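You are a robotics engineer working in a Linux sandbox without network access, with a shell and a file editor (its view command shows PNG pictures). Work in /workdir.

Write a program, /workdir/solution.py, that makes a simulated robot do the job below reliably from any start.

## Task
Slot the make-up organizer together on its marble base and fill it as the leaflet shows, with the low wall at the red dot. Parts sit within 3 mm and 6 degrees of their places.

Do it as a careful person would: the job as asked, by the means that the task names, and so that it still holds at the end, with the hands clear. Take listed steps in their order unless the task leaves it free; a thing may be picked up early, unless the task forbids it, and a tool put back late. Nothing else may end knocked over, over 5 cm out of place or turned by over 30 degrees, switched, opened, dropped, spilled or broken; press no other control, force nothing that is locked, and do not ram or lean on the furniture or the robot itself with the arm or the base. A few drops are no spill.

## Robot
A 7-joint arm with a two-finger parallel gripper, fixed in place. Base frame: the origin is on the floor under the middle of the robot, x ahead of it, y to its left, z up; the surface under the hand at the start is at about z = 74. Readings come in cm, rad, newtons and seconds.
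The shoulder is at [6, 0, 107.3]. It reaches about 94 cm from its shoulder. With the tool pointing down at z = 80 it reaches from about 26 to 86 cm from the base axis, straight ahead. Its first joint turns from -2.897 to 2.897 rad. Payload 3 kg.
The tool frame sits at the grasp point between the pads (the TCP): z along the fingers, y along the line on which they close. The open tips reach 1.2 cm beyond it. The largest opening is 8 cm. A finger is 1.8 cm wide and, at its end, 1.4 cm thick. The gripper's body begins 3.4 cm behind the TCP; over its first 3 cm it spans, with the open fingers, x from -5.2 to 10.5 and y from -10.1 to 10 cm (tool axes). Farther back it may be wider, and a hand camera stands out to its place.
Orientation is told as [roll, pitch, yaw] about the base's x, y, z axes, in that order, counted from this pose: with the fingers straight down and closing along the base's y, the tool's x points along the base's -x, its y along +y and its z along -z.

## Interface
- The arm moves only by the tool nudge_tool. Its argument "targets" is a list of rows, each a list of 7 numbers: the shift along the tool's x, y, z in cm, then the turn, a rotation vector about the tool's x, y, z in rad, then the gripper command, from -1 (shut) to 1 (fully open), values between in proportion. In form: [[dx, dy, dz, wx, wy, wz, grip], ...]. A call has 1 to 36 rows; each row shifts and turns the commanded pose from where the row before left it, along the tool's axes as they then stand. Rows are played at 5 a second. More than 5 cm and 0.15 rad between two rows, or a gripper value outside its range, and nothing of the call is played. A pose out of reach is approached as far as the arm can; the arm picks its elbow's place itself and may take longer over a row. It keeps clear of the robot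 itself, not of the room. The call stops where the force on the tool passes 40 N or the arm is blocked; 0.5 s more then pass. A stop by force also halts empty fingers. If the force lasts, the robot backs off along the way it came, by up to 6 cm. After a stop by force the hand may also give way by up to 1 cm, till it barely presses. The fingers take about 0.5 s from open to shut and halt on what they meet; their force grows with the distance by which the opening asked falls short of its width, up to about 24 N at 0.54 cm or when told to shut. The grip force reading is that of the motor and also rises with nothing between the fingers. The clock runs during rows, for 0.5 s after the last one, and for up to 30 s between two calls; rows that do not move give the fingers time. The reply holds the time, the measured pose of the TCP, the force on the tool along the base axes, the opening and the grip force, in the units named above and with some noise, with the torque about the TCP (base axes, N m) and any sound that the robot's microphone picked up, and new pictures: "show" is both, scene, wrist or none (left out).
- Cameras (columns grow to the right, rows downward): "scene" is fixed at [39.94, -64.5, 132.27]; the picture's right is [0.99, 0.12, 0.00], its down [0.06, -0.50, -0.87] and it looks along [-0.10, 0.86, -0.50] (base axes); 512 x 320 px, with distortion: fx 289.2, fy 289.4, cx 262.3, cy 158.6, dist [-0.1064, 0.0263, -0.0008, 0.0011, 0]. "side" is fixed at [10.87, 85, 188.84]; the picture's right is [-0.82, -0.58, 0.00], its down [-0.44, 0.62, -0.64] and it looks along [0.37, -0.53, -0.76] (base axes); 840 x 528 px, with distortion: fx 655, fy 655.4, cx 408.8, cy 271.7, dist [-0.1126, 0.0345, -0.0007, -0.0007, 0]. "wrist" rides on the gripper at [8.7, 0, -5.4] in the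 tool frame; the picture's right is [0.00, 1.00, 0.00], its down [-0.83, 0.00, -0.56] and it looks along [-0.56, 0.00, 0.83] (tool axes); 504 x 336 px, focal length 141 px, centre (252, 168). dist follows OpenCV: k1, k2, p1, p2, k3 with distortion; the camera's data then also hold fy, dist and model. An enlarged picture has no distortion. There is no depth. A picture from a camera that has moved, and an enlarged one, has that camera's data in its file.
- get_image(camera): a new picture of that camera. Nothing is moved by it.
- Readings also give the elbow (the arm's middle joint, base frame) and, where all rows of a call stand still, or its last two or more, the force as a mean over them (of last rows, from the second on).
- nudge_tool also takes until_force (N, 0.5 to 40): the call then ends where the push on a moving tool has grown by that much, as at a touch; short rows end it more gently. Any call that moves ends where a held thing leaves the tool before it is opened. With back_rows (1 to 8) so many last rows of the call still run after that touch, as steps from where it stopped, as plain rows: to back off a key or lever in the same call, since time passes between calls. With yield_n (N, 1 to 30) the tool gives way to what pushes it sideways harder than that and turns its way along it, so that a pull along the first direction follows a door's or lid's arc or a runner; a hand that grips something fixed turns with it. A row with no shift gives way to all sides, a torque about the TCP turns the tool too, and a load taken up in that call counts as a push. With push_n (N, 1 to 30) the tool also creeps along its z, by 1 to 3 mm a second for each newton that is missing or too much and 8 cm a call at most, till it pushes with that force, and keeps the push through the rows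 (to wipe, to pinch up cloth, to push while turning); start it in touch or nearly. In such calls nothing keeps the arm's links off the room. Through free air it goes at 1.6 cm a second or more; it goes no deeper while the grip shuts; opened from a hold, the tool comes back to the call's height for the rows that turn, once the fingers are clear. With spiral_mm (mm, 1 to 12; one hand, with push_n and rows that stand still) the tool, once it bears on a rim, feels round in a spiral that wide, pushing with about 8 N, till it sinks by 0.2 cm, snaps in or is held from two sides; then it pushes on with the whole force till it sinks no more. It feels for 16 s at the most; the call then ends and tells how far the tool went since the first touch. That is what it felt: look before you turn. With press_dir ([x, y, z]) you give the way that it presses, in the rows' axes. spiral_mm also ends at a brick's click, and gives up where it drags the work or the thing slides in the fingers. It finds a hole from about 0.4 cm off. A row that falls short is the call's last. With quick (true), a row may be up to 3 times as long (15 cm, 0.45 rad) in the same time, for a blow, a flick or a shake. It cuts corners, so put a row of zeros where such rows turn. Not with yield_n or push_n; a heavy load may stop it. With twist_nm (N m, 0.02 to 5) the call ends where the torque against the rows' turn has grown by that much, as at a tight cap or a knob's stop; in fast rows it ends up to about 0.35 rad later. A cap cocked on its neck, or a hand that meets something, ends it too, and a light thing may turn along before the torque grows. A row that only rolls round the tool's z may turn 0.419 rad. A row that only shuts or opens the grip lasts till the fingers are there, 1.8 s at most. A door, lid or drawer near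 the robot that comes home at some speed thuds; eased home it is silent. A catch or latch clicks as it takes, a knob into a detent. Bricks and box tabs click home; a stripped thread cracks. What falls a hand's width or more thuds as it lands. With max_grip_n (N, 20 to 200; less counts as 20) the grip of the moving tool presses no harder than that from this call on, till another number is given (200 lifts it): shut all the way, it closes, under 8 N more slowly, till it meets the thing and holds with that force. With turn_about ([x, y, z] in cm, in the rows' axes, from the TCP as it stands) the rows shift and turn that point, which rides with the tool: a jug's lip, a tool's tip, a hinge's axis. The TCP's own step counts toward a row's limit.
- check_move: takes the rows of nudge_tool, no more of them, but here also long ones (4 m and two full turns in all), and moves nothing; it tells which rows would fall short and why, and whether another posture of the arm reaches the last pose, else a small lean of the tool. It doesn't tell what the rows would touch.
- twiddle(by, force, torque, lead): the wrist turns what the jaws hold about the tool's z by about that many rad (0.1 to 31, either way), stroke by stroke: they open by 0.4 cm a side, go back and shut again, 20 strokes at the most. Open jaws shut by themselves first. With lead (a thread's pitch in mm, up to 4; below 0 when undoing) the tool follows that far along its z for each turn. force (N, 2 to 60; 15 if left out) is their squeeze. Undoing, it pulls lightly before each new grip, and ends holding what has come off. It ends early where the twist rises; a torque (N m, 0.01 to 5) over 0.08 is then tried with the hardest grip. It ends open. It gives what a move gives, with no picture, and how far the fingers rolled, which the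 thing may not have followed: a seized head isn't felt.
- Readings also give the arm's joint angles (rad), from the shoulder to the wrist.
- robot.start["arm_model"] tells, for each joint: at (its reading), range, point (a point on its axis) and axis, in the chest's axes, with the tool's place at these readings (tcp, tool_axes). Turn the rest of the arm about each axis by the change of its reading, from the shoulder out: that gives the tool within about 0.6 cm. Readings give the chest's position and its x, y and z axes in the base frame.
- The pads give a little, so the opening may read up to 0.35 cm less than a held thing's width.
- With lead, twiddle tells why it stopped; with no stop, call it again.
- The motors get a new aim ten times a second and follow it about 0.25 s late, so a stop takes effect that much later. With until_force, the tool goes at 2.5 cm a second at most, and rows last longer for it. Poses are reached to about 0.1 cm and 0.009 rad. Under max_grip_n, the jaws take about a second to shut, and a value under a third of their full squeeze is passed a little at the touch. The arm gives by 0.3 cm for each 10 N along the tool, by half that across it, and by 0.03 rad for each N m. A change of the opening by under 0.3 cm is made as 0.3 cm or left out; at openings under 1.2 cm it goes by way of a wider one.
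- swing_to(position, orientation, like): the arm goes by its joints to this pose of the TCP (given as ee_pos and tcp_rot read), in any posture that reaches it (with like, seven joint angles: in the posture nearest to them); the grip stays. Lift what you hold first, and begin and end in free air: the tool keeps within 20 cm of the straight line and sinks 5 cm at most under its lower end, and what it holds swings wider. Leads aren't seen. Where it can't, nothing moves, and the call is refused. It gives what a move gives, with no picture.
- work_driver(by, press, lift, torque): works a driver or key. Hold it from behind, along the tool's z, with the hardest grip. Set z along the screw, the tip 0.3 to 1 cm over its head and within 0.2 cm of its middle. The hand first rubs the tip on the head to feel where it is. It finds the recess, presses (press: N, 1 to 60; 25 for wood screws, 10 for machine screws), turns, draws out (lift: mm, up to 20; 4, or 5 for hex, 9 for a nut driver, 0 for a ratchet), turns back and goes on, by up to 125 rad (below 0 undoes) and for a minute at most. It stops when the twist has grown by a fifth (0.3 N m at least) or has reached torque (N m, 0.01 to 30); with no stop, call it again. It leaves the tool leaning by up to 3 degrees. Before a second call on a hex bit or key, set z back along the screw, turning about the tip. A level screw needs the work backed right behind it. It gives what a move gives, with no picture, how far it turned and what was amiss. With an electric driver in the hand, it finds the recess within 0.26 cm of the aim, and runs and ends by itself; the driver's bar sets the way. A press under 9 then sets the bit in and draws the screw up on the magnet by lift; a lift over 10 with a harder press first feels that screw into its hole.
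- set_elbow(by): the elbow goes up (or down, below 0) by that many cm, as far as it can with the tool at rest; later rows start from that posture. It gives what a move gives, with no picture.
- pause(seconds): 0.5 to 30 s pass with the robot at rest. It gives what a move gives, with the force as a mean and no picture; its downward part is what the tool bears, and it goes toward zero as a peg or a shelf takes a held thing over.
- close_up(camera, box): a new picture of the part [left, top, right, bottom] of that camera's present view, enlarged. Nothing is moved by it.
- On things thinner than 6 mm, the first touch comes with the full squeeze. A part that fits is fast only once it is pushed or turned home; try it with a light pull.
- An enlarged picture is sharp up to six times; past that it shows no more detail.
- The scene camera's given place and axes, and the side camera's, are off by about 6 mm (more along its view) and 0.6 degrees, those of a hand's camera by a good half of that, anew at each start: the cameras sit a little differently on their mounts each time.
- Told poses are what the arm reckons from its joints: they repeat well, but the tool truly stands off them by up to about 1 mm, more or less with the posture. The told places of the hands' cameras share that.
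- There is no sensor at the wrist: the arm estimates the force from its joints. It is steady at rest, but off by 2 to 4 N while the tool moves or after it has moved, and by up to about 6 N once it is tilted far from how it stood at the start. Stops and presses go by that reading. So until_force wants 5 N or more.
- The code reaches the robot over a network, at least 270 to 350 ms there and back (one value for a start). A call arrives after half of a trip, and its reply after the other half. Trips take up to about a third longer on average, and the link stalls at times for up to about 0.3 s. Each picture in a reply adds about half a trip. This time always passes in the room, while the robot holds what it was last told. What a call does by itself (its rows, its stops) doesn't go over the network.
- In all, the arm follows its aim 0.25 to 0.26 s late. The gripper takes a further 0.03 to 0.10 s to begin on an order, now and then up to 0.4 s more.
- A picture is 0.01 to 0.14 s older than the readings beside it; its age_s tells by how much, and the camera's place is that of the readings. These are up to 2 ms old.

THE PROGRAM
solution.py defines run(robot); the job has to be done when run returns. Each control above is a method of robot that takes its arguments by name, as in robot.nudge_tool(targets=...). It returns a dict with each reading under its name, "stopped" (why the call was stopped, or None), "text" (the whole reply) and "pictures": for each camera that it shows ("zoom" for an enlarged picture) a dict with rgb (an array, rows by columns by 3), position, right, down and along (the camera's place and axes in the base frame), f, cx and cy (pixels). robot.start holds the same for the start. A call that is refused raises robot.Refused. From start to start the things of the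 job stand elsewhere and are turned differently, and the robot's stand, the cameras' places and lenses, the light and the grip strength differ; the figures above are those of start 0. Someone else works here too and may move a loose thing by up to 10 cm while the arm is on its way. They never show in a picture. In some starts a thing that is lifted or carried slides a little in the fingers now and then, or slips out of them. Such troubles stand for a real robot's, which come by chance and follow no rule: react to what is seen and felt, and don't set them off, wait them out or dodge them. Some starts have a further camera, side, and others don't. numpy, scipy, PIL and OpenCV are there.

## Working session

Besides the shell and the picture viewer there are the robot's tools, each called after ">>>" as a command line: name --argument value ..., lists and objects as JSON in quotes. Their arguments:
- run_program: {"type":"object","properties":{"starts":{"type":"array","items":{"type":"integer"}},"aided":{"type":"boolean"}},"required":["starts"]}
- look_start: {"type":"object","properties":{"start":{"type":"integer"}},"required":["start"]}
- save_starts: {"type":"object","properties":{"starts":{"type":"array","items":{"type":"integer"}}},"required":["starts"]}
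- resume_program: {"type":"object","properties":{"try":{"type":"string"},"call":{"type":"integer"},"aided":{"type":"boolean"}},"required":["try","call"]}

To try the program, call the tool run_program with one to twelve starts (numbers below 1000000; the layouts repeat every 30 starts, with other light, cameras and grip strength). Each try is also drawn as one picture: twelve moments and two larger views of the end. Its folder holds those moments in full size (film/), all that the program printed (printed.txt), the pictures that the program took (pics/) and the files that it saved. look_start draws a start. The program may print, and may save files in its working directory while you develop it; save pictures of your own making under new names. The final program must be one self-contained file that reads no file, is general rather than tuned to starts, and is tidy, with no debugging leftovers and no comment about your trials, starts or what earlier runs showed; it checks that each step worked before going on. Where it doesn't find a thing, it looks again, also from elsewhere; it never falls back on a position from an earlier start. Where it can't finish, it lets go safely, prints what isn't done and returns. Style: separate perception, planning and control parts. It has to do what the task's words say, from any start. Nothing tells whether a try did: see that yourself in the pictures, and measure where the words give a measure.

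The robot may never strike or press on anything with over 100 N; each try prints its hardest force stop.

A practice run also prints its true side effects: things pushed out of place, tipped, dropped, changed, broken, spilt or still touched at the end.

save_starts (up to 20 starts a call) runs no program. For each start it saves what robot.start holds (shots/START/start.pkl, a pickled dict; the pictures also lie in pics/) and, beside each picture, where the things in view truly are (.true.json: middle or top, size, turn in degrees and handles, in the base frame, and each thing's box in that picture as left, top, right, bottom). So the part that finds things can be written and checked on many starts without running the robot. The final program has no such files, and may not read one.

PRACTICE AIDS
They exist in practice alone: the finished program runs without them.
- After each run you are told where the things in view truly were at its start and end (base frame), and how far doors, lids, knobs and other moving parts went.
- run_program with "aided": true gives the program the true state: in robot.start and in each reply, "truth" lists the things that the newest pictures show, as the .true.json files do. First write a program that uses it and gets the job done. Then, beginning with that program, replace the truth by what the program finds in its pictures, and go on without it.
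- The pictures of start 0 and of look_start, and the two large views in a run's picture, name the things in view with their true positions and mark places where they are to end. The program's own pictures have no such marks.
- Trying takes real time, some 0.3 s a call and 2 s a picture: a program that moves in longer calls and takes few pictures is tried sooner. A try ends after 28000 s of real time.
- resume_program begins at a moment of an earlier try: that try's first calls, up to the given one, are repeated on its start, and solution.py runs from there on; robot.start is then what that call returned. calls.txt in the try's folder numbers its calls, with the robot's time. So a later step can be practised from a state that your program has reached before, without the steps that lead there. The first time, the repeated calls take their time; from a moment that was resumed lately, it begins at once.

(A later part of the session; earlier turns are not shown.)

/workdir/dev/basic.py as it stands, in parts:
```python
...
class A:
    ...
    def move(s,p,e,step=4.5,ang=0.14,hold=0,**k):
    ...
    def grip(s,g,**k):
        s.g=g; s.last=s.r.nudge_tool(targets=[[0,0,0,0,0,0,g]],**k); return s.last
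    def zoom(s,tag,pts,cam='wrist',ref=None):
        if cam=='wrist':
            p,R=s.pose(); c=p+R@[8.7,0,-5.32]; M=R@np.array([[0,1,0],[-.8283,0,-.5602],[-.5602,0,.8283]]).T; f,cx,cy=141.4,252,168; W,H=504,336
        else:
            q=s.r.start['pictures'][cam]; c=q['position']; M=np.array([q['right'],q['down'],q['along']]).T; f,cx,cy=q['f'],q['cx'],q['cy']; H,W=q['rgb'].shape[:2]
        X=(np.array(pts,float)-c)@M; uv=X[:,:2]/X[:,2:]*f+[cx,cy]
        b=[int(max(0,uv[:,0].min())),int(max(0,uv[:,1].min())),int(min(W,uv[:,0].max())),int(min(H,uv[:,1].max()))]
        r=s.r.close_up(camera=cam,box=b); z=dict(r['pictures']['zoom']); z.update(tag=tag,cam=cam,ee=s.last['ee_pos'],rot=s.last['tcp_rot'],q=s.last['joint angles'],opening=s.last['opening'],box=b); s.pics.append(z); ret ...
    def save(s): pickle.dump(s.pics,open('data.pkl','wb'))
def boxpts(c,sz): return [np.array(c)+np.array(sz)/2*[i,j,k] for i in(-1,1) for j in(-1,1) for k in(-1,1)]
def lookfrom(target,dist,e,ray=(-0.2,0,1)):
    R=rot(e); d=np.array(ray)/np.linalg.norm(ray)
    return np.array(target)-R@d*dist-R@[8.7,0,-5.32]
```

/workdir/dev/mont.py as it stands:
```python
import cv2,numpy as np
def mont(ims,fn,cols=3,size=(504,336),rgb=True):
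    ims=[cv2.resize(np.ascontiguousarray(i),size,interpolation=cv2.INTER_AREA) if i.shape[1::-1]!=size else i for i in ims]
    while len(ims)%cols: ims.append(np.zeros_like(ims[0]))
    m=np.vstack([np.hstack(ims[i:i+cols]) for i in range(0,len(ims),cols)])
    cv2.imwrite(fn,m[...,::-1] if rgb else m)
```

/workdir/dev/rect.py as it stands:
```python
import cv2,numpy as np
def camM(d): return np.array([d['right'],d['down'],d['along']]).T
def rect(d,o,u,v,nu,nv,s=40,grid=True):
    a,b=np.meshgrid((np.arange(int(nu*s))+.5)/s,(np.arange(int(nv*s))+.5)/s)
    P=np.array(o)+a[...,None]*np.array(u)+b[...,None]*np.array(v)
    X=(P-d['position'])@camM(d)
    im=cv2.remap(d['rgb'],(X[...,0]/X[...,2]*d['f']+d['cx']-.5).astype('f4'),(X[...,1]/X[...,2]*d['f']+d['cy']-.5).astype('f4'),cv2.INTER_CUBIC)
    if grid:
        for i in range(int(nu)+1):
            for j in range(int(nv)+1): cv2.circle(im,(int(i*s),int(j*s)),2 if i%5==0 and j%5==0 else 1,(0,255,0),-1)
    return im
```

View /workdir/pics/a.png

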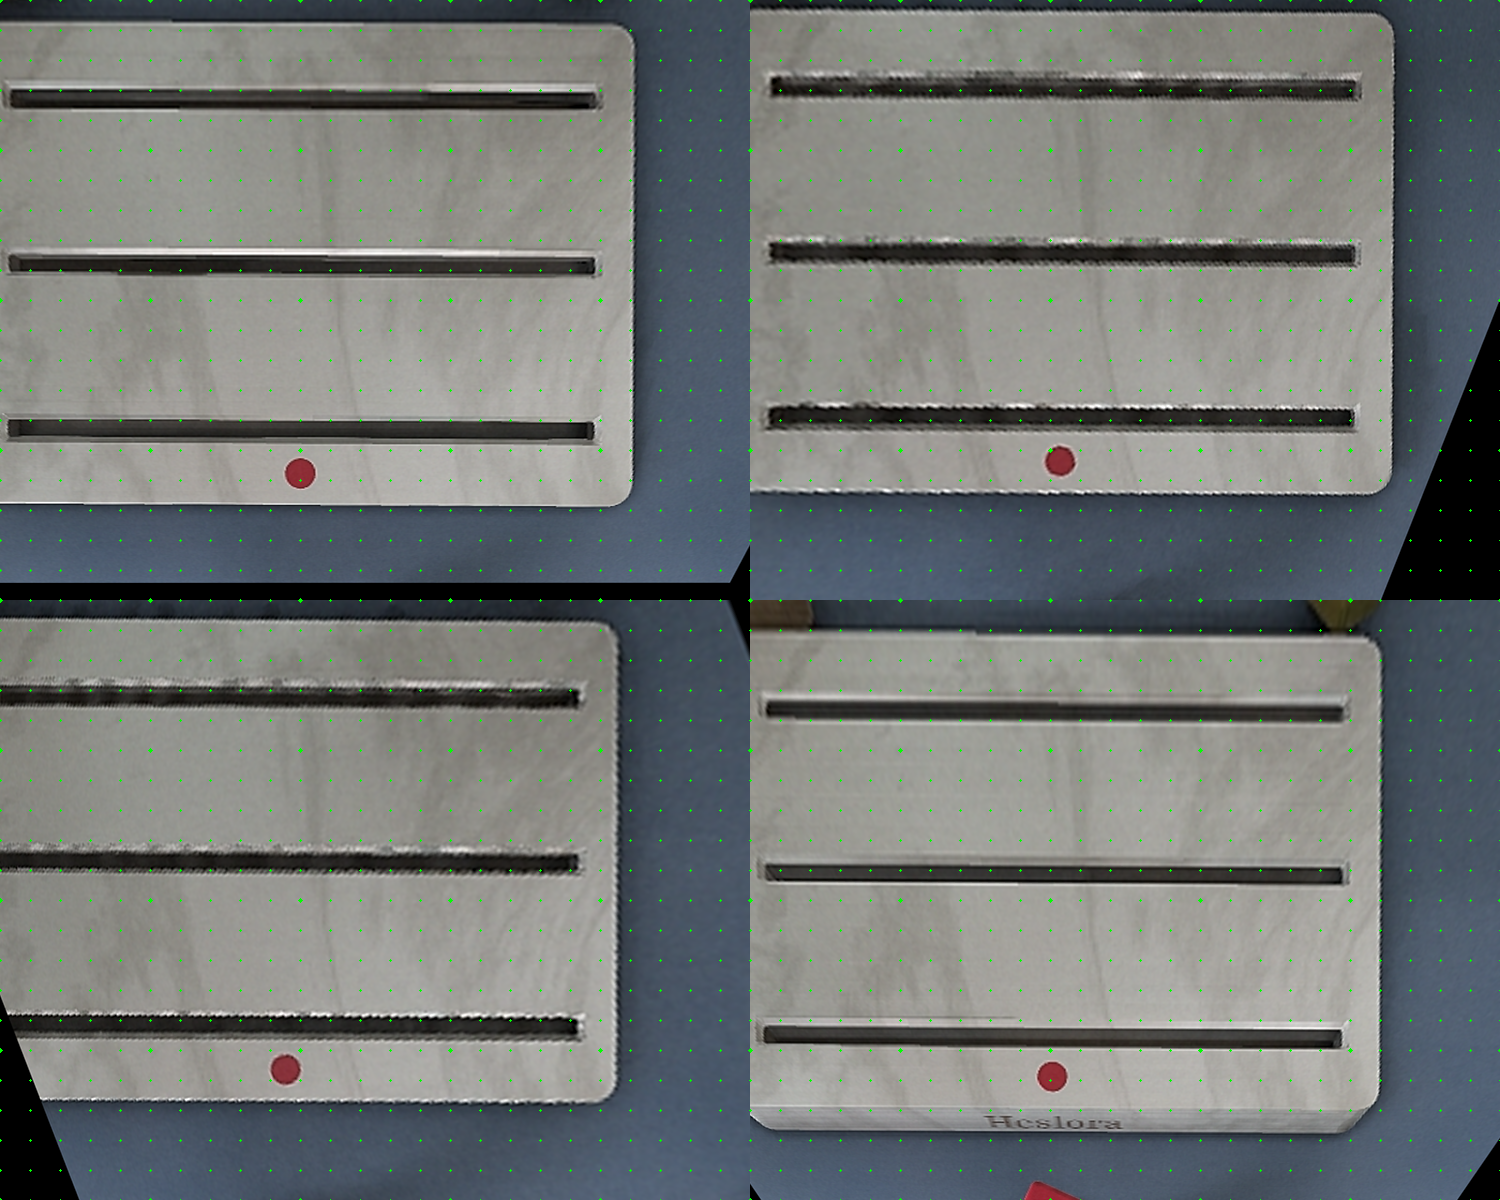

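```bash
cd /workdir; cat > dev/p10_geometry.py <<'E'
# ======================================================================================
# Geometry helpers (poses are 4x4 matrices; lengths in cm, angles in rad)
# ======================================================================================

X, Y, Z = np.eye(3)
TOOL_DOWN = np.diag([-1.0, 1.0, -1.0])


def turn(vector):
    return cv2.Rodrigues(np.asarray(vector, float))[0]


def turn_vector(matrix):
    return Rotation.from_matrix(matrix).as_rotvec()


def pose(position=(0, 0, 0), rotation=np.eye(3)):
    result = np.eye(4)
    result[:3, :3], result[:3, 3] = rotation, position
    return result


def inverse(T):
    return pose(-T[:3, :3].T @ T[:3, 3], T[:3, :3].T)


def apply(T, points):
    return np.asarray(points, float) @ T[:3, :3].T + T[:3, 3]


def shifted(T, offset):
    return pose(T[:3, 3] + offset, T[:3, :3])


def twisted(T, twist):
    """The pose shifted and turned about its own origin, along the outer axes."""
    return pose(T[:3, 3] + twist[:3], turn(twist[3:]) @ T[:3, :3])


def twist_between(A, B):
    return np.r_[B[:3, 3] - A[:3, 3], turn_vector(B[:3, :3] @ A[:3, :3].T)]


def gap_between(A, B):
    twist = twist_between(A, B)
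    return np.linalg.norm(twist[:3]), np.linalg.norm(twist[3:])


def unit(vectors):
    vectors = np.asarray(vectors, float)
    return vectors / np.maximum(np.linalg.norm(vectors, axis=-1, keepdims=True), 1e-9)


def box_corners(low, high):
    return np.array(list(itertools.product(*zip(low, high))), float)
E
cat > dev/p00_head.py <<'E'
import itertools
import math

import cv2
import numpy as np
from scipy import ndimage
from scipy.spatial import ConvexHull
from scipy.spatial.transform import Rotation
E
cat > dev/edge0.py <<'E'
exec(open('/workdir/dev/p00_head.py').read()); exec(open('/workdir/dev/p10_geometry.py').read())
import pickle,sys
from scipy.optimize import least_squares
sys.path.insert(0,'/workdir/dev')
from mont import mont
def camT(d): 
    M=np.array([d['right'],d['down'],d['along']]).T; u,s,v=np.linalg.svd(M); return pose(d['position'],u@v)
def proj(d,Tc,P):
    Xc=apply(inverse(Tc),P); return Xc[...,:2]/Xc[...,2:]*d['f']+[d['cx']-.5,d['cy']-.5]
def find(d,uv,n,rng):
    img=d.setdefault('g',cv2.GaussianBlur(d['rgb'].astype('f4'),(0,0),0.7))
    s=np.arange(-rng-1,rng+1.01,.5); t=n[:,::-1]*[1,-1]
    prof=0
    for k in(-2,-1,0,1,2):
        q=(uv[:,None]+n[:,None]*s[:,None]+t[:,None]*k).astype('f4')
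        prof=prof+cv2.remap(img,q[...,0],q[...,1],cv2.INTER_LINEAR)/5
    g=np.linalg.norm(prof[:,2:]-prof[:,:-2],axis=2); s=s[1:-1]
    i=np.argmax(g[:,1:-1]*np.exp(-s[1:-1]**2/(2*rng**2)),1)+1; r=np.arange(len(g))
    a,b,c=g[r,i-1],g[r,i],g[r,i+1]; ok=(b>=a)&(b>=c)&(b>8)&(uv>3).all(1)&(uv<[500,332]).all(1)
    off=s[i]+.25*(a-c)/np.minimum(a-2*b+c,-1e-6)
    return uv+n*off[:,None],ok
def solve(views,build,p0,sig,mount,ranges,freemount=False):
    """build(p,d,cam)->(P,T) world points and tangents"""
    names=list(p0); x0=np.r_[[p0[k] for k in names],mount]; x=x0.copy()
    sg=np.r_[[sig.get(k,1.) for k in names],[.5]*3+[.01]*3 if freemount else [1e-5]*6]
    def cam(d,x): return camT(d)@pose(x[-6:-3],turn(x[-3:]))
    for rng in ranges:
        obs=[]
        for d in views:
            Tc=cam(d,x); P,T,vis=build(dict(zip(names,x)),d,Tc[:3,3])
            uv=proj(d,Tc,P); t=unit(proj(d,Tc,P+T*.01)-uv); n=t[:,::-1]*[1,-1]
            q,ok=find(d,uv,n,rng*d['f']/np.linalg.norm(P.mean(0)-Tc[:3,3])); ok&=vis
            obs.append((q,n,ok))
        def res(x):
            out=[]
            for d,(q,n,ok) in zip(views,obs):
                Tc=cam(d,x); P,_,_=build(dict(zip(names,x)),d,Tc[:3,3])
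                out.append(((proj(d,Tc,P)-q)*n).sum(1)[ok])
            return np.concatenate(out+[(x-x0)/sg])
        x=least_squares(res,x,loss='cauchy',f_scale=max(.7,rng*4),x_scale=np.minimum(sg,1),max_nfev=20).x
    r=res(x); print('n',len(r),'med',np.median(abs(r)).round(2),{k:round(float(v),3) for k,v in zip(names,x)},x[-6:].round(4))
    ims=[]
    for d,(q,n,ok) in zip(views,obs):
        Tc=cam(d,x); P,_,vis=build(dict(zip(names,x)),d,Tc[:3,3]); im=d['rgb'].copy()
        for u in proj(d,Tc,P)[vis]: cv2.circle(im,tuple(int(round(v*16)) for v in u),8,(0,255,0),-1,cv2.LINE_AA,4)
        ims.append(im)
    return dict(zip(names,x)),x[-6:],ims
def segs(L):
    P=[];T=[];I=[]
    for i,(a,b,n) in enumerate(L):
        a=np.array(a,float);b=np.array(b,float); t=((np.arange(n)+.5)/n)[:,None]
        P.append(a+(b-a)*t);T.append(np.tile(unit(b-a),(n,1)));I+=[i]*n
    return np.vstack(P),np.vstack(T),np.array(I)
E
cat > dev/cal0.py <<'E'
exec(open('/workdir/dev/edge0.py').read())
D=pickle.load(open('runs/006_start0/data.pkl','rb'))
def base(p,d,c):
    T=pose([p['x'],p['y'],p['z']],turn([0,0,p['yaw']])); cl=apply(inverse(T),c)
    a,b=p['a'],p['b']; L=[];V=[]
    for s in(-1,1):
        L+=[((s*a,-b+1.2,0),(s*a,b-1.2,0),30),((-a+1.2,s*b,0),(a-1.2,s*b,0),25)]; V+=[s*cl[0]<a,s*cl[1]<b]
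        L+=[((s*p['a2'],-b+1.2,-p['h']),(s*p['a2'],b-1.2,-p['h']),30),((-a+1.2,s*(p['a2']+b-a),-p['h']),(a-1.2,s*(p['a2']+b-a),-p['h']),25)]; V+=[s*cl[0]>a+2,s*cl[1]>b+2]
    for g in(-1,0,1):
        gx=g*p['pitch']+p['go']
        for s in(-1,1):
            L+=[((gx+s*p['w'],-9.3,-p['c']),(gx+s*p['w'],9.3,-p['c']),30),((gx-.15,s*p['l'],-p['c']),(gx+.15,s*p['l'],-p['c']),3)];V+=[True,True]
    for k in range(16):
        f=lambda t:(p['dx']+p['dr']*np.cos(t),p['dr']*np.sin(t),0)
        L+=[(f(k*np.pi/8-.01),f(k*np.pi/8+.01),1)];V+=[True]
    P,Tn,I=segs(L); return apply(T,P),Tn@T[:3,:3].T,np.array(V)[I]
p0=dict(x=63.2,y=21,z=76.6,yaw=0,a=8,a2=8,b=11.1,h=1.8,pitch=5.5,go=0,w=.32,l=9.8,c=.1,dx=-6.9,dr=.5)
sig={k:1e-4 for k in p0}; sig.update(x=1,y=1,z=1,yaw=.1)
V=D[4:11]
p,m,ims=solve(V,base,p0,sig,np.zeros(6),[.8,.6,.4,.3,.2],True)
p,m,ims=solve(V,base,p,dict(yaw=.1),m,[.25,.2,.15,.12,.12],True)
mont(ims[:6],'pics/a.png')
pickle.dump(m,open('dev/mount0.pkl','wb'))
E
time python3 dev/cal0.py
```

```text
n 2030 med 0.39 {'x': 63.605, 'y': 21.085, 'z': 76.436, 'yaw': -0.011, 'a': 8.0, 'a2': 8.0, 'b': 11.1, 'h': 1.8, 'pitch': 5.5, 'go': 0.0, 'w': 0.32, 'l': 9.8, 'c': 0.1, 'dx': -6.9, 'dr': 0.5} [ 0.1616  0.2592  0.3661  0.     -0.0028  0.0052]
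n 1875 med 0.15 {'x': 63.618, 'y': 21.074, 'z': 76.428, 'yaw': -0.01, 'a': 7.977, 'a2': 7.926, 'b': 10.973, 'h': 1.767, 'pitch': 5.483, 'go': 0.001, 'w': 0.302, 'l': 9.742, 'c': 0.115, 'dx': -6.931, 'dr': 0.488} [ 0.1765  0.1392  0.5014 -0.0024 -0.0029  0.0038]
real	0m20.543s
user	0m24.136s
sys	0m0.455s
```

```bash
cd /workdir; export OMP_NUM_THREADS=1 OPENBLAS_NUM_THREADS=1; cat >> dev/cal0.py <<'E'
p.update(a=8,b=11,pitch=5.5,go=0)
p,m,ims=solve(V,base,p,dict(yaw=.1,a=1e-4,b=1e-4,pitch=1e-4,go=1e-4),m,[.15,.12,.12],True)
pickle.dump(m,open('dev/mount0.pkl','wb'))
from rect import rect
def cal(d):
    T=camT(d)@pose(m[:3],turn(m[3:])); e=dict(d); e.update(position=T[:3,3],right=T[:3,0],down=T[:3,1],along=T[:3,2]); return e
ims=[rect(cal(D[17]),[x-.25,57,82.5],[0,-1,0],[0,0,-1],20,7,38) for x in(68.9,73.1,77.3)]+[rect(cal(D[18]),[x-.25,57,82.5],[0,-1,0],[0,0,-1],20,7,38) for x in(56.3,60.5)]
ims+=[rect(cal(D[22]),[76.5,2,93],[0,-1,0],[0,0,-1],20,21,38)]
cv2.imwrite('pics/a.png',np.hstack([np.vstack(ims[:4]),np.vstack(ims[4:])])[...,::-1])
E
python3 dev/cal0.py
```

```text
n 2030 med 0.39 {'x': 63.605, 'y': 21.085, 'z': 76.436, 'yaw': -0.011, 'a': 8.0, 'a2': 8.0, 'b': 11.1, 'h': 1.8, 'pitch': 5.5, 'go': 0.0, 'w': 0.32, 'l': 9.8, 'c': 0.1, 'dx': -6.9, 'dr': 0.5} [ 0.1616  0.2592  0.3661  0.     -0.0028  0.0052]
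n 1875 med 0.15 {'x': 63.618, 'y': 21.074, 'z': 76.428, 'yaw': -0.01, 'a': 7.977, 'a2': 7.926, 'b': 10.973, 'h': 1.767, 'pitch': 5.483, 'go': 0.001, 'w': 0.302, 'l': 9.742, 'c': 0.115, 'dx': -6.931, 'dr': 0.488} [ 0.1765  0.1392  0.5014 -0.0024 -0.0029  0.0038]
n 1876 med 0.15 {'x': 63.624, 'y': 21.079, 'z': 76.429, 'yaw': -0.01, 'a': 8.0, 'a2': 7.946, 'b': 11.0, 'h': 1.776, 'pitch': 5.5, 'go': 0.0, 'w': 0.303, 'l': 9.768, 'c': 0.118, 'dx': -6.95, 'dr': 0.488} [ 0.1787  0.1645  0.4407 -0.0024 -0.0029  0.0037]
```

View /workdir/pics/a.png

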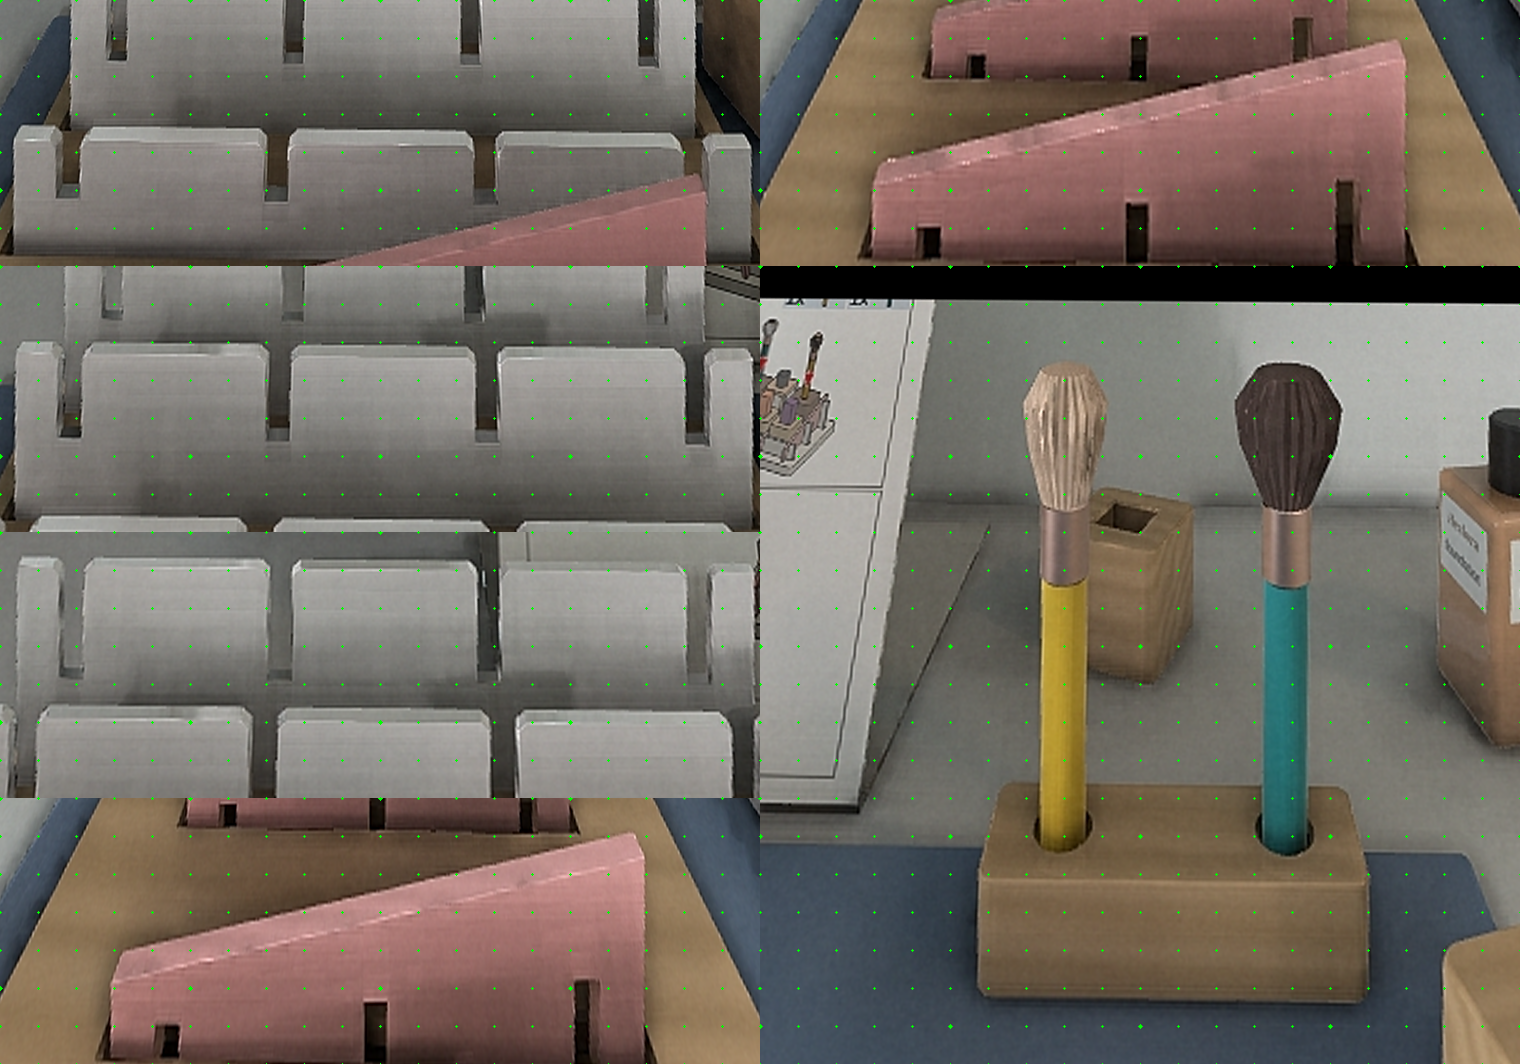

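```bash
cd /workdir; cat dev/basic.py > solution.py; cat >> solution.py <<'E'
def run(robot):
    a=A(robot); t0=time.time()
    def rep(t): print(t,a.last['clock'],a.last['ee_pos'],a.last['tcp_rot'],a.last['force'],a.last['stopped'],a.last['joint angles'])
    c=robot.start['pictures']['scene']['position']; print(c)
    p=np.array([45,-5,112.]); ray=c-(p+[0,0,5]); ray/=np.linalg.norm(ray)
    zt=np.array([0,0,-1.]); zt-=ray*(ray@zt); zt/=np.linalg.norm(zt)
    yt=ray*np.sign(ray[1])
    for R in (np.array([np.cross(yt,zt),yt,zt]).T, np.array([yt,np.cross(zt,yt),zt]).T, np.array([-yt,np.cross(zt,-yt),zt]).T):
        a.move(p,[0,0,0]); a.move(p,R); rep('m')
        a.zoom('grip',[p+R@v for v in boxpts([0,0,-6],[20,20,16])],'scene')
        a.zoom('arm',boxpts([25,-5,125],[60,10,40]),'scene')
        a.zoom('arm',boxpts([25,-5,125],[60,10,40]),'side')
    a.move([50,0,105],[0,0,0])
    B=[68.5,21,76.5]
    for e,d in (([0,0,0],28),([0,0,1.2],26),([0,0,-1.2],26),([0,-0.5,0],26),([0.4,0,0],26)):
        p=lookfrom(B,d,e); a.move(p,e)
        r=a.zoom('base',boxpts(B,[18,24,2]))
    for tag,B,sz in (('pale',[41.3,14.7,76.7],[6,6,5.4]),('lip',[46,8.3,77.7],[3,3,7.4]),('bottle',[44.3,-7.6,79.6],[6,6,11.2]),('dark',[79.6,-25,77.7],[6,6,7.4])):
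        for e,d in (([0,0,0],27),([0,-0.7,0],30),([0,-0.6,1.3],30)):
            if tag=='dark' and e[1]==0: e=[0,-.2,0]
            p=lookfrom(B,d,e,(-0.3,0,1)); a.move(p+[0,0,0],e); rep(tag)
            a.zoom(tag,boxpts(B,sz))
    a.move([60,10,105],[0,0,0])
    r=robot.close_up(camera='wrist',box=[0,0,504,336]); a.pics.append(r['pictures']['zoom'])
    a.grip(-1)
    for x,y,z in ((71.2,24,76.5),(58,33,74.8),(40,35,74)):
        a.move([x,y,100],[0,0,0]); a.move([x,y,z+2],[0,0,0],hold=2); rep('above')
        a.move([x,y,z+.4],[0,0,0],step=.1,until_force=6); rep('touch')
        a.last=robot.pause(seconds=.5); rep('pause')
        a.move([x,y,100],[0,0,0])
    a.save(); print(time.time()-t0)
E
```

```text
(no output)
```

>>> run_program --starts '[3]'

```text
start 3: the program ran to its end; ended at 111 s after 68 calls; force stops 1, the hardest at 40 N; side effects: none; picture: runs/007_start3/film.png
truly, at the start (base frame, cm): low white wall middle [73.9, 47.0, 77.0], turned -90.0 degrees; medium white wall middle [78.1, 47.0, 77.7], turned -90.0 degrees; tall white wall middle [82.3, 47.0, 78.4], turned -90.0 degrees; sloped pink wall middle [69.7, 47.0, 78.2], turned -90.0 degrees; sloped pink wall middle [65.5, 47.0, 78.2], turned -90.0 degrees; sloped pink wall middle [61.3, 47.0, 78.2], turned -90.0 degrees; sloped pink wall middle [57.1, 47.0, 78.2], turned -90.0 degrees; dark brush holder middle [79.6, -25.0, 77.7], turned -129.0 degrees; dark brush holder middle [81.5, 1.9, 78.5], turned 101.0 degrees; square foundation bottle middle [44.3, -7.6, 79.6], turned 6.0 degrees; pale lipstick holder middle [56.2, 20.2, 77.5], turned 66.0 degrees; pale lipstick holder middle [41.3, 14.7, 76.7], turned -77.0 degrees; pale lipstick holder middle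 [62.8, -4.3, 77.5], turned -111.0 degrees; square red lipstick middle [46.0, 8.3, 77.7], turned -23.0 degrees; square orange lipstick middle [50.5, 0.2, 75.0], turned 89.0 degrees; square purple lipstick middle [64.5, 6.4, 78.5], turned -44.0 degrees
truly, at the end (base frame, cm): low white wall middle [73.9, 47.0, 77.0], turned -90.0 degrees; medium white wall middle [78.1, 47.0, 77.7], turned -90.0 degrees; tall white wall middle [82.3, 47.0, 78.4], turned -90.0 degrees; sloped pink wall middle [69.7, 47.0, 78.2], turned -90.0 degrees; sloped pink wall middle [65.5, 47.0, 78.2], turned -90.0 degrees; sloped pink wall middle [61.3, 47.0, 78.2], turned -90.0 degrees; sloped pink wall middle [57.1, 47.0, 78.2], turned -90.0 degrees; dark brush holder middle [79.6, -25.0, 77.7], turned -129.0 degrees; dark brush holder middle [81.5, 1.9, 78.5], turned 101.0 degrees; square foundation bottle middle [44.3, -7.6, 79.6], turned 6.0 degrees; pale lipstick holder middle [56.2, 20.2, 77.5], turned 66.0 degrees; pale lipstick holder middle [41.3, 14.7, 76.7], turned -77.0 degrees; pale lipstick holder middle [62.8, -4.3, 77.5], turned -112.0 degrees; square red lipstick middle [46.0, 8.3, 77.7], turned -23.0 degrees; square orange lipstick middle [50.5, 0.2, 75.0], turned 89.0 degrees; square purple lipstick middle [64.5, 6.4, 78.5], turned -44.0 degrees
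2] [-0.3, -0.5, 1.0] None [0.981, -0.82, -1.124, 2.583, -0.808, 1.147, 0.428]
bottle 60.4 [37.08, -7.61, 98.83] [-0.007, -0.356, 0.002] [0.9, -1.0, 0.3] None [0.482, -1.187, -1.011, 3.025, -1.143, 0.927, 0.457]
bottle 63.7 [40.83, -20.18, 98.95] [0.005, -0.607, 1.302] [0.1, -0.3, 0.6] None [0.791, -1.405, -1.414, 2.452, -0.768, 1.339, -1.271]
dark 67.1 [76.41, -25.36, 97.99] [0.0, -0.195, -0.009] [0.7, -1.1, 1.2] None [2.014, -0.998, -1.993, 1.417, -0.934, 1.115, 0.091]
dark 69.3 [64.59, -24.97, 95.63] [-0.009, -0.707, 0.009] [0.9, -0.2, -1.1] None [1.496, -0.815, -1.991, 2.133, -1.386, 0.218, 0.456]
dark 72.7 [75.05, -36.45, 96.87] [-0.001, -0.609, 1.189] [0.1, 0.0, 0.8] None [2.206, -1.424, -1.747, 0.504, -0.735, 1.637, -1.592]
above 83.5 [71.22, 23.99, 78.48] [-0.004, 0.0, -0.004] [-0.6, -0.7, 0.1] None [2.777, -1.168, -2.194, 1.508, -1.056, 1.037, 0.871]
touch 86.3 [71.2, 23.96, 77.86] [-0.004, 0.0, -0.004] [0.2, -1.4, 1.8] stopped in row 10: the force on the tool changed by as much as was asked; the commanded pose now lies on the row's line, as far along as the tool got [2.78, -1.178, -2.199, 1.503, -1.063, 1.031, 0.873]
pause 87.6 [71.21, 23.96, 77.86] [-0.004, 0.0, -0.004] [0.6, -0.9, 1.6] None [2.782, -1.178, -2.199, 1.503, -1.063, 1.031, 0.873]
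above 93.5 [58.0, 32.99, 77.85] [0.002, 0.009, 0.003] [0.8, 0.7, 3.5] stopped in row 8: the force on the tool passed its limit at 40 N (the readings are from after the stop); the commanded pose is now the measured one [2.777, -1.101, -2.115, 1.845, -1.173, 0.969, 1.216]
touch 95.5 [58.03, 33.0, 77.83] [0.005, 0.009, 0.004] [1.3, -0.9, 2.6] stopped in row 6: the force on the tool changed by as much as was asked; the commanded pose now lies on the row's line, as far along as the tool got [2.775, -1.103, -2.115, 1.845, -1.175, 0.967, 1.215]
pause 96.8 [58.03, 32.99, 77.83] [0.003, 0.009, 0.004] [1.3, -1.0, 2.5] None [2.777, -1.103, -2.115, 1.845, -1.175, 0.967, 1.215]
above 103.1 [39.99, 35.27, 75.99] [-0.002, 0.0, 0.0] [-0.4, -0.6, 3.1] None [2.791, -0.962, -2.112, 2.271, -1.337, 0.808, 1.651]
touch 106.5 [39.96, 35.07, 75.25] [0.004, 0.005, 0.002] [0.6, 0.3, 2.5] stopped in row 13: the force on the tool changed by as much as was asked; the commanded pose now lies on the row's line, as far along as the tool got [2.759, -1.025, -2.093, 2.264, -1.395, 0.846, 1.663]
pause 108.0 [39.97, 35.09, 75.25] [0.006, 0.005, 0.002] [0.7, 0.8, 1.9] None [2.759, -1.025, -2.093, 2.264, -1.395, 0.846, 1.663]
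53.62076735496521
```

```bash
cd /workdir; cut -c1-150 runs/007_start3/printed.txt | tail -12
```

```text
dark 69.3 [64.59, -24.97, 95.63] [-0.009, -0.707, 0.009] [0.9, -0.2, -1.1] None [1.496, -0.815, -1.991, 2.133, -1.386, 0.218, 0.456]
dark 72.7 [75.05, -36.45, 96.87] [-0.001, -0.609, 1.189] [0.1, 0.0, 0.8] None [2.206, -1.424, -1.747, 0.504, -0.735, 1.637, -1.592]
above 83.5 [71.22, 23.99, 78.48] [-0.004, 0.0, -0.004] [-0.6, -0.7, 0.1] None [2.777, -1.168, -2.194, 1.508, -1.056, 1.037, 0.871]
touch 86.3 [71.2, 23.96, 77.86] [-0.004, 0.0, -0.004] [0.2, -1.4, 1.8] stopped in row 10: the force on the tool changed by as much as was asked; the c
pause 87.6 [71.21, 23.96, 77.86] [-0.004, 0.0, -0.004] [0.6, -0.9, 1.6] None [2.782, -1.178, -2.199, 1.503, -1.063, 1.031, 0.873]
above 93.5 [58.0, 32.99, 77.85] [0.002, 0.009, 0.003] [0.8, 0.7, 3.5] stopped in row 8: the force on the tool passed its limit at 40 N (the readings a
touch 95.5 [58.03, 33.0, 77.83] [0.005, 0.009, 0.004] [1.3, -0.9, 2.6] stopped in row 6: the force on the tool changed by as much as was asked; the co
pause 96.8 [58.03, 32.99, 77.83] [0.003, 0.009, 0.004] [1.3, -1.0, 2.5] None [2.777, -1.103, -2.115, 1.845, -1.175, 0.967, 1.215]
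above 103.1 [39.99, 35.27, 75.99] [-0.002, 0.0, 0.0] [-0.4, -0.6, 3.1] None [2.791, -0.962, -2.112, 2.271, -1.337, 0.808, 1.651]
touch 106.5 [39.96, 35.07, 75.25] [0.004, 0.005, 0.002] [0.6, 0.3, 2.5] stopped in row 13: the force on the tool changed by as much as was asked; the 
pause 108.0 [39.97, 35.09, 75.25] [0.006, 0.005, 0.002] [0.7, 0.8, 1.9] None [2.759, -1.025, -2.093, 2.264, -1.395, 0.846, 1.663]
53.62076735496521
```

```bash
cd /workdir; export OMP_NUM_THREADS=1 OPENBLAS_NUM_THREADS=1; cat > dev/grip0.py <<'E'
exec(open('/workdir/dev/edge0.py').read())
from rect import rect
D=pickle.load(open('runs/007_start3/data.pkl','rb'))
print([(i,d.get('tag')) for i,d in enumerate(D)])
ims=[]
for i,(u,off) in ((0,(X,0*Y)),(3,(Y,0*X)),(6,(Y,0*X))):
    d=D[i]; T=pose(d['ee'],Rotation.from_euler('xyz',d['rot']).as_matrix()@TOOL_DOWN)
    ims.append(rect(d,apply(T,-12*u-17*Z+off),T[:3,:3]@u,T[:3,2],24,20,23)); print(apply(inverse(T),d['position']))
cv2.imwrite('pics/a.png',np.hstack(ims)[...,::-1])
E
python3 dev/grip0.py
```

```text
[(0, 'grip'), (1, 'arm'), (2, 'arm'), (3, 'grip'), (4, 'arm'), (5, 'arm'), (6, 'grip'), (7, 'arm'), (8, 'arm'), (9, 'base'), (10, 'base'), (11, 'base'), (12, 'base'), (13, 'base'), (14, 'pale'), (15, 'pale'), (16, 'pale'), (17, 'lip'), (18, 'lip'), (19, 'lip'), (20, 'bottle'), (21, 'bottle'), (22, 'bottle'), (23, 'dark'), (24, 'dark'), (25, 'dark'), (26, None)]
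[ -0.28978071 -57.58253902  -3.76585007]
[-57.5641678    0.28046813  -3.64045649]
[57.55650362 -0.15734586 -4.13984699]
```

View /workdir/pics/a.png

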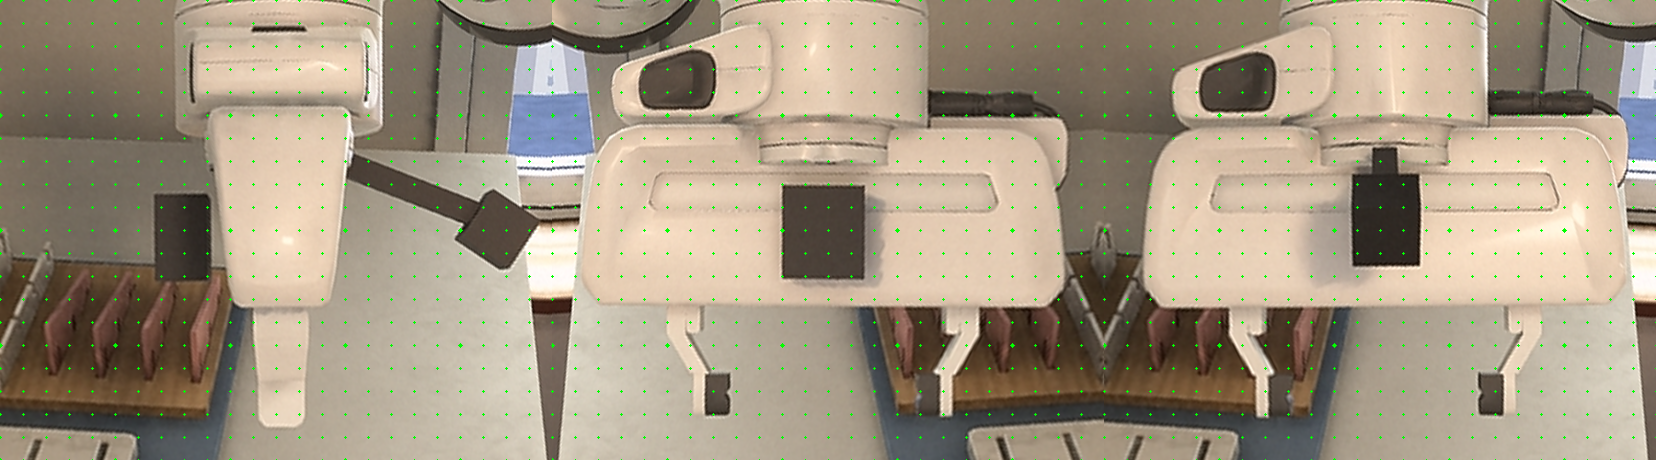

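```bash
cd /workdir; export OMP_NUM_THREADS=1 OPENBLAS_NUM_THREADS=1; cat > dev/tri.py <<'E'
exec(open('/workdir/dev/edge0.py').read())
import json
m0=pickle.load(open('dev/mount0.pkl','rb'))
def load(f,wrist):
    d=json.load(open(f+'.json')); d['T']=camT(d)@(pose(m0[:3]-[0,0,.1],turn(m0[3:])) if wrist else np.eye(4)); return d
def ray(d,u,v): return d['T'][:3,3], unit(d['T'][:3,:3]@[(u-d['cx'])/d['f'],(v-d['cy'])/d['f'],1])
def tri(*rs):
    A=sum(np.eye(3)-np.outer(v,v) for c,v in rs); b=sum((np.eye(3)-np.outer(v,v))@c for c,v in rs); return np.linalg.solve(A,b).round(2)
def onz(r,z): return (r[0]+r[1]*(z-r[0][2])/r[1][2]).round(2)
s=load('runs/003_start0/pics/001_zoom',0); w=load('runs/003_start0/pics/006_zoom',1); w2=load('runs/003_start0/pics/009_wrist',1)
print('TL',tri(ray(s,183,262),ray(w,431,205)),'TR',tri(ray(s,522,9),ray(w,192,204)),'BR',tri(ray(s,654,261),ray(w,191,30)),onz(ray(w,191,30),74),'BL',onz(ray(w,437,30),74))
print('rear',onz(ray(s,235,430),74))
print('mat',onz(ray(w2,65,36),74.8))
s3=load('runs/003_start0/pics/003_zoom',0)
print('mat',onz(ray(s3,139,299),74.8),'rack',[onz(ray(s3,*p),75.9) for p in((174,270),(489,505),(692,262))])
D=pickle.load(open('runs/006_start0/data.pkl','rb'))
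for d in D: d['T']=camT(d)@pose(m0[:3]-[0,0,.1],turn(m0[3:]))
print('mat far',onz(ray(D[19],90,121),74.8), 'wall',onz(ray(D[22],146,242),74))
sd=load('shots/0/pics/000_side',0)
def und(d,u,v):
    K=np.array([[d['f'],0,d['cx']],[0,d['fy'],d['cy']],[0,0,1]]); p=cv2.undistortPoints(np.array([[[u,v]]],float),K,np.array(d['dist']))[0,0]; return d['T'][:3,3],unit(d['T'][:3,:3]@[*p,1])
print('table',[onz(und(sd,*p),74) for p in((667,225),(407,109),(12,447),(485,526))],'mat',[onz(und(sd,*p),74.8) for p in((524,241),(311,500),(191,411))])
E
python3 dev/tri.py
cat > dev/cal3.py <<'E'
src=open('/workdir/dev/cal0.py').read()
exec(src[:src.index('p0=dict')].replace('006_start0','007_start3'))
p0=dict(x=68.5,y=21,z=76.6,yaw=0,a=8,a2=7.95,b=11,h=1.8,pitch=5.5,go=0,w=.3,l=9.77,c=.12,dx=-6.95,dr=.49)
sig={k:1e-4 for k in p0}; sig.update(x=1,y=1,z=1,yaw=.1)
p,m,ims=solve(D[9:14],base,p0,sig,np.zeros(6),[1.2,.8,.6,.4,.3,.2,.12],True)
pickle.dump(m,open('dev/mount3.pkl','wb'))
from rect import rect
def cal(d):
    T=camT(d)@pose(m[:3],turn(m[3:])); e=dict(d); e.update(position=T[:3,3],right=T[:3,0],down=T[:3,1],along=T[:3,2]); return e
dz=p['z']-76.6
def top(i,c,yaw,z):
    R=turn([0,0,np.radians(yaw)]); return rect(cal(D[i]),np.r_[c,z+dz]+R@[-3,3,0],R[:,0],-R[:,1],6,6,56)
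def face(i,c,yaw,r,z,h):
    d=cal(D[i]); R=max((turn([0,0,np.radians(yaw+90*k)]) for k in range(4)),key=lambda R:R[:,0]@(d['position']-np.r_[c,z]))
    return rect(d,np.r_[c,z+dz]+R@[r,-3,0],R[:,1],-Z,6,12,56)
a=np.hstack([top(14,[41.3,14.7],-77,79.4),top(17,[46,8.3],-23,81.4),top(20,[44.3,-7.6],6,85.2),top(23,[79.6,-25],-129,81.4)])
b=np.hstack([face(16,[41.3,14.7],-77,2.4,86,0),face(19,[46,8.3],-23,1,86,0),face(22,[44.3,-7.6],6,2.4,86,0),face(24,[79.6,-25],-129,2.4,86,0)])
cv2.imwrite('pics/a.png',np.vstack([a,b])[...,::-1])
E
python3 dev/cal3.py
```

```text
TL [ 97.82  43.62 100.37] TR [97.68  0.83 99.95] BR [83.76  0.33 71.64] [81.7   1.08 74.  ] BL [82.19 43.38 74.  ]
rear [101.6   43.78  74.  ]
mat [ 48.92 -17.45  74.8 ]
mat [80.13 60.67 74.8 ] rack [array([79.17, 58.03, 75.9 ]), array([51.03, 58.04, 75.9 ]), array([50.88, 37.19, 75.9 ])]
mat far [ 79.67 -17.91  74.8 ] wall [103.55 -22.08  74.  ]
table [array([ 23.3 , -43.41,  74.  ]), array([103.29, -44.21,  74.  ]), array([103.9 ,  87.09,  74.  ]), array([22.26, 45.89, 74.  ])] mat [array([ 49.68, -16.97,  74.8 ]), array([49.9 , 60.13, 74.8 ]), array([80.61, 60.47, 74.8 ])]
n 1380 med 0.14 {'x': 68.764, 'y': 21.05, 'z': 76.533, 'yaw': 0.0, 'a': 8.0, 'a2': 7.95, 'b': 11.0, 'h': 1.8, 'pitch': 5.5, 'go': -0.0, 'w': 0.3, 'l': 9.77, 'c': 0.12, 'dx': -6.95, 'dr': 0.49} [-0.1212  0.0389 -0.2932  0.0033  0.0023  0.0007]
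```

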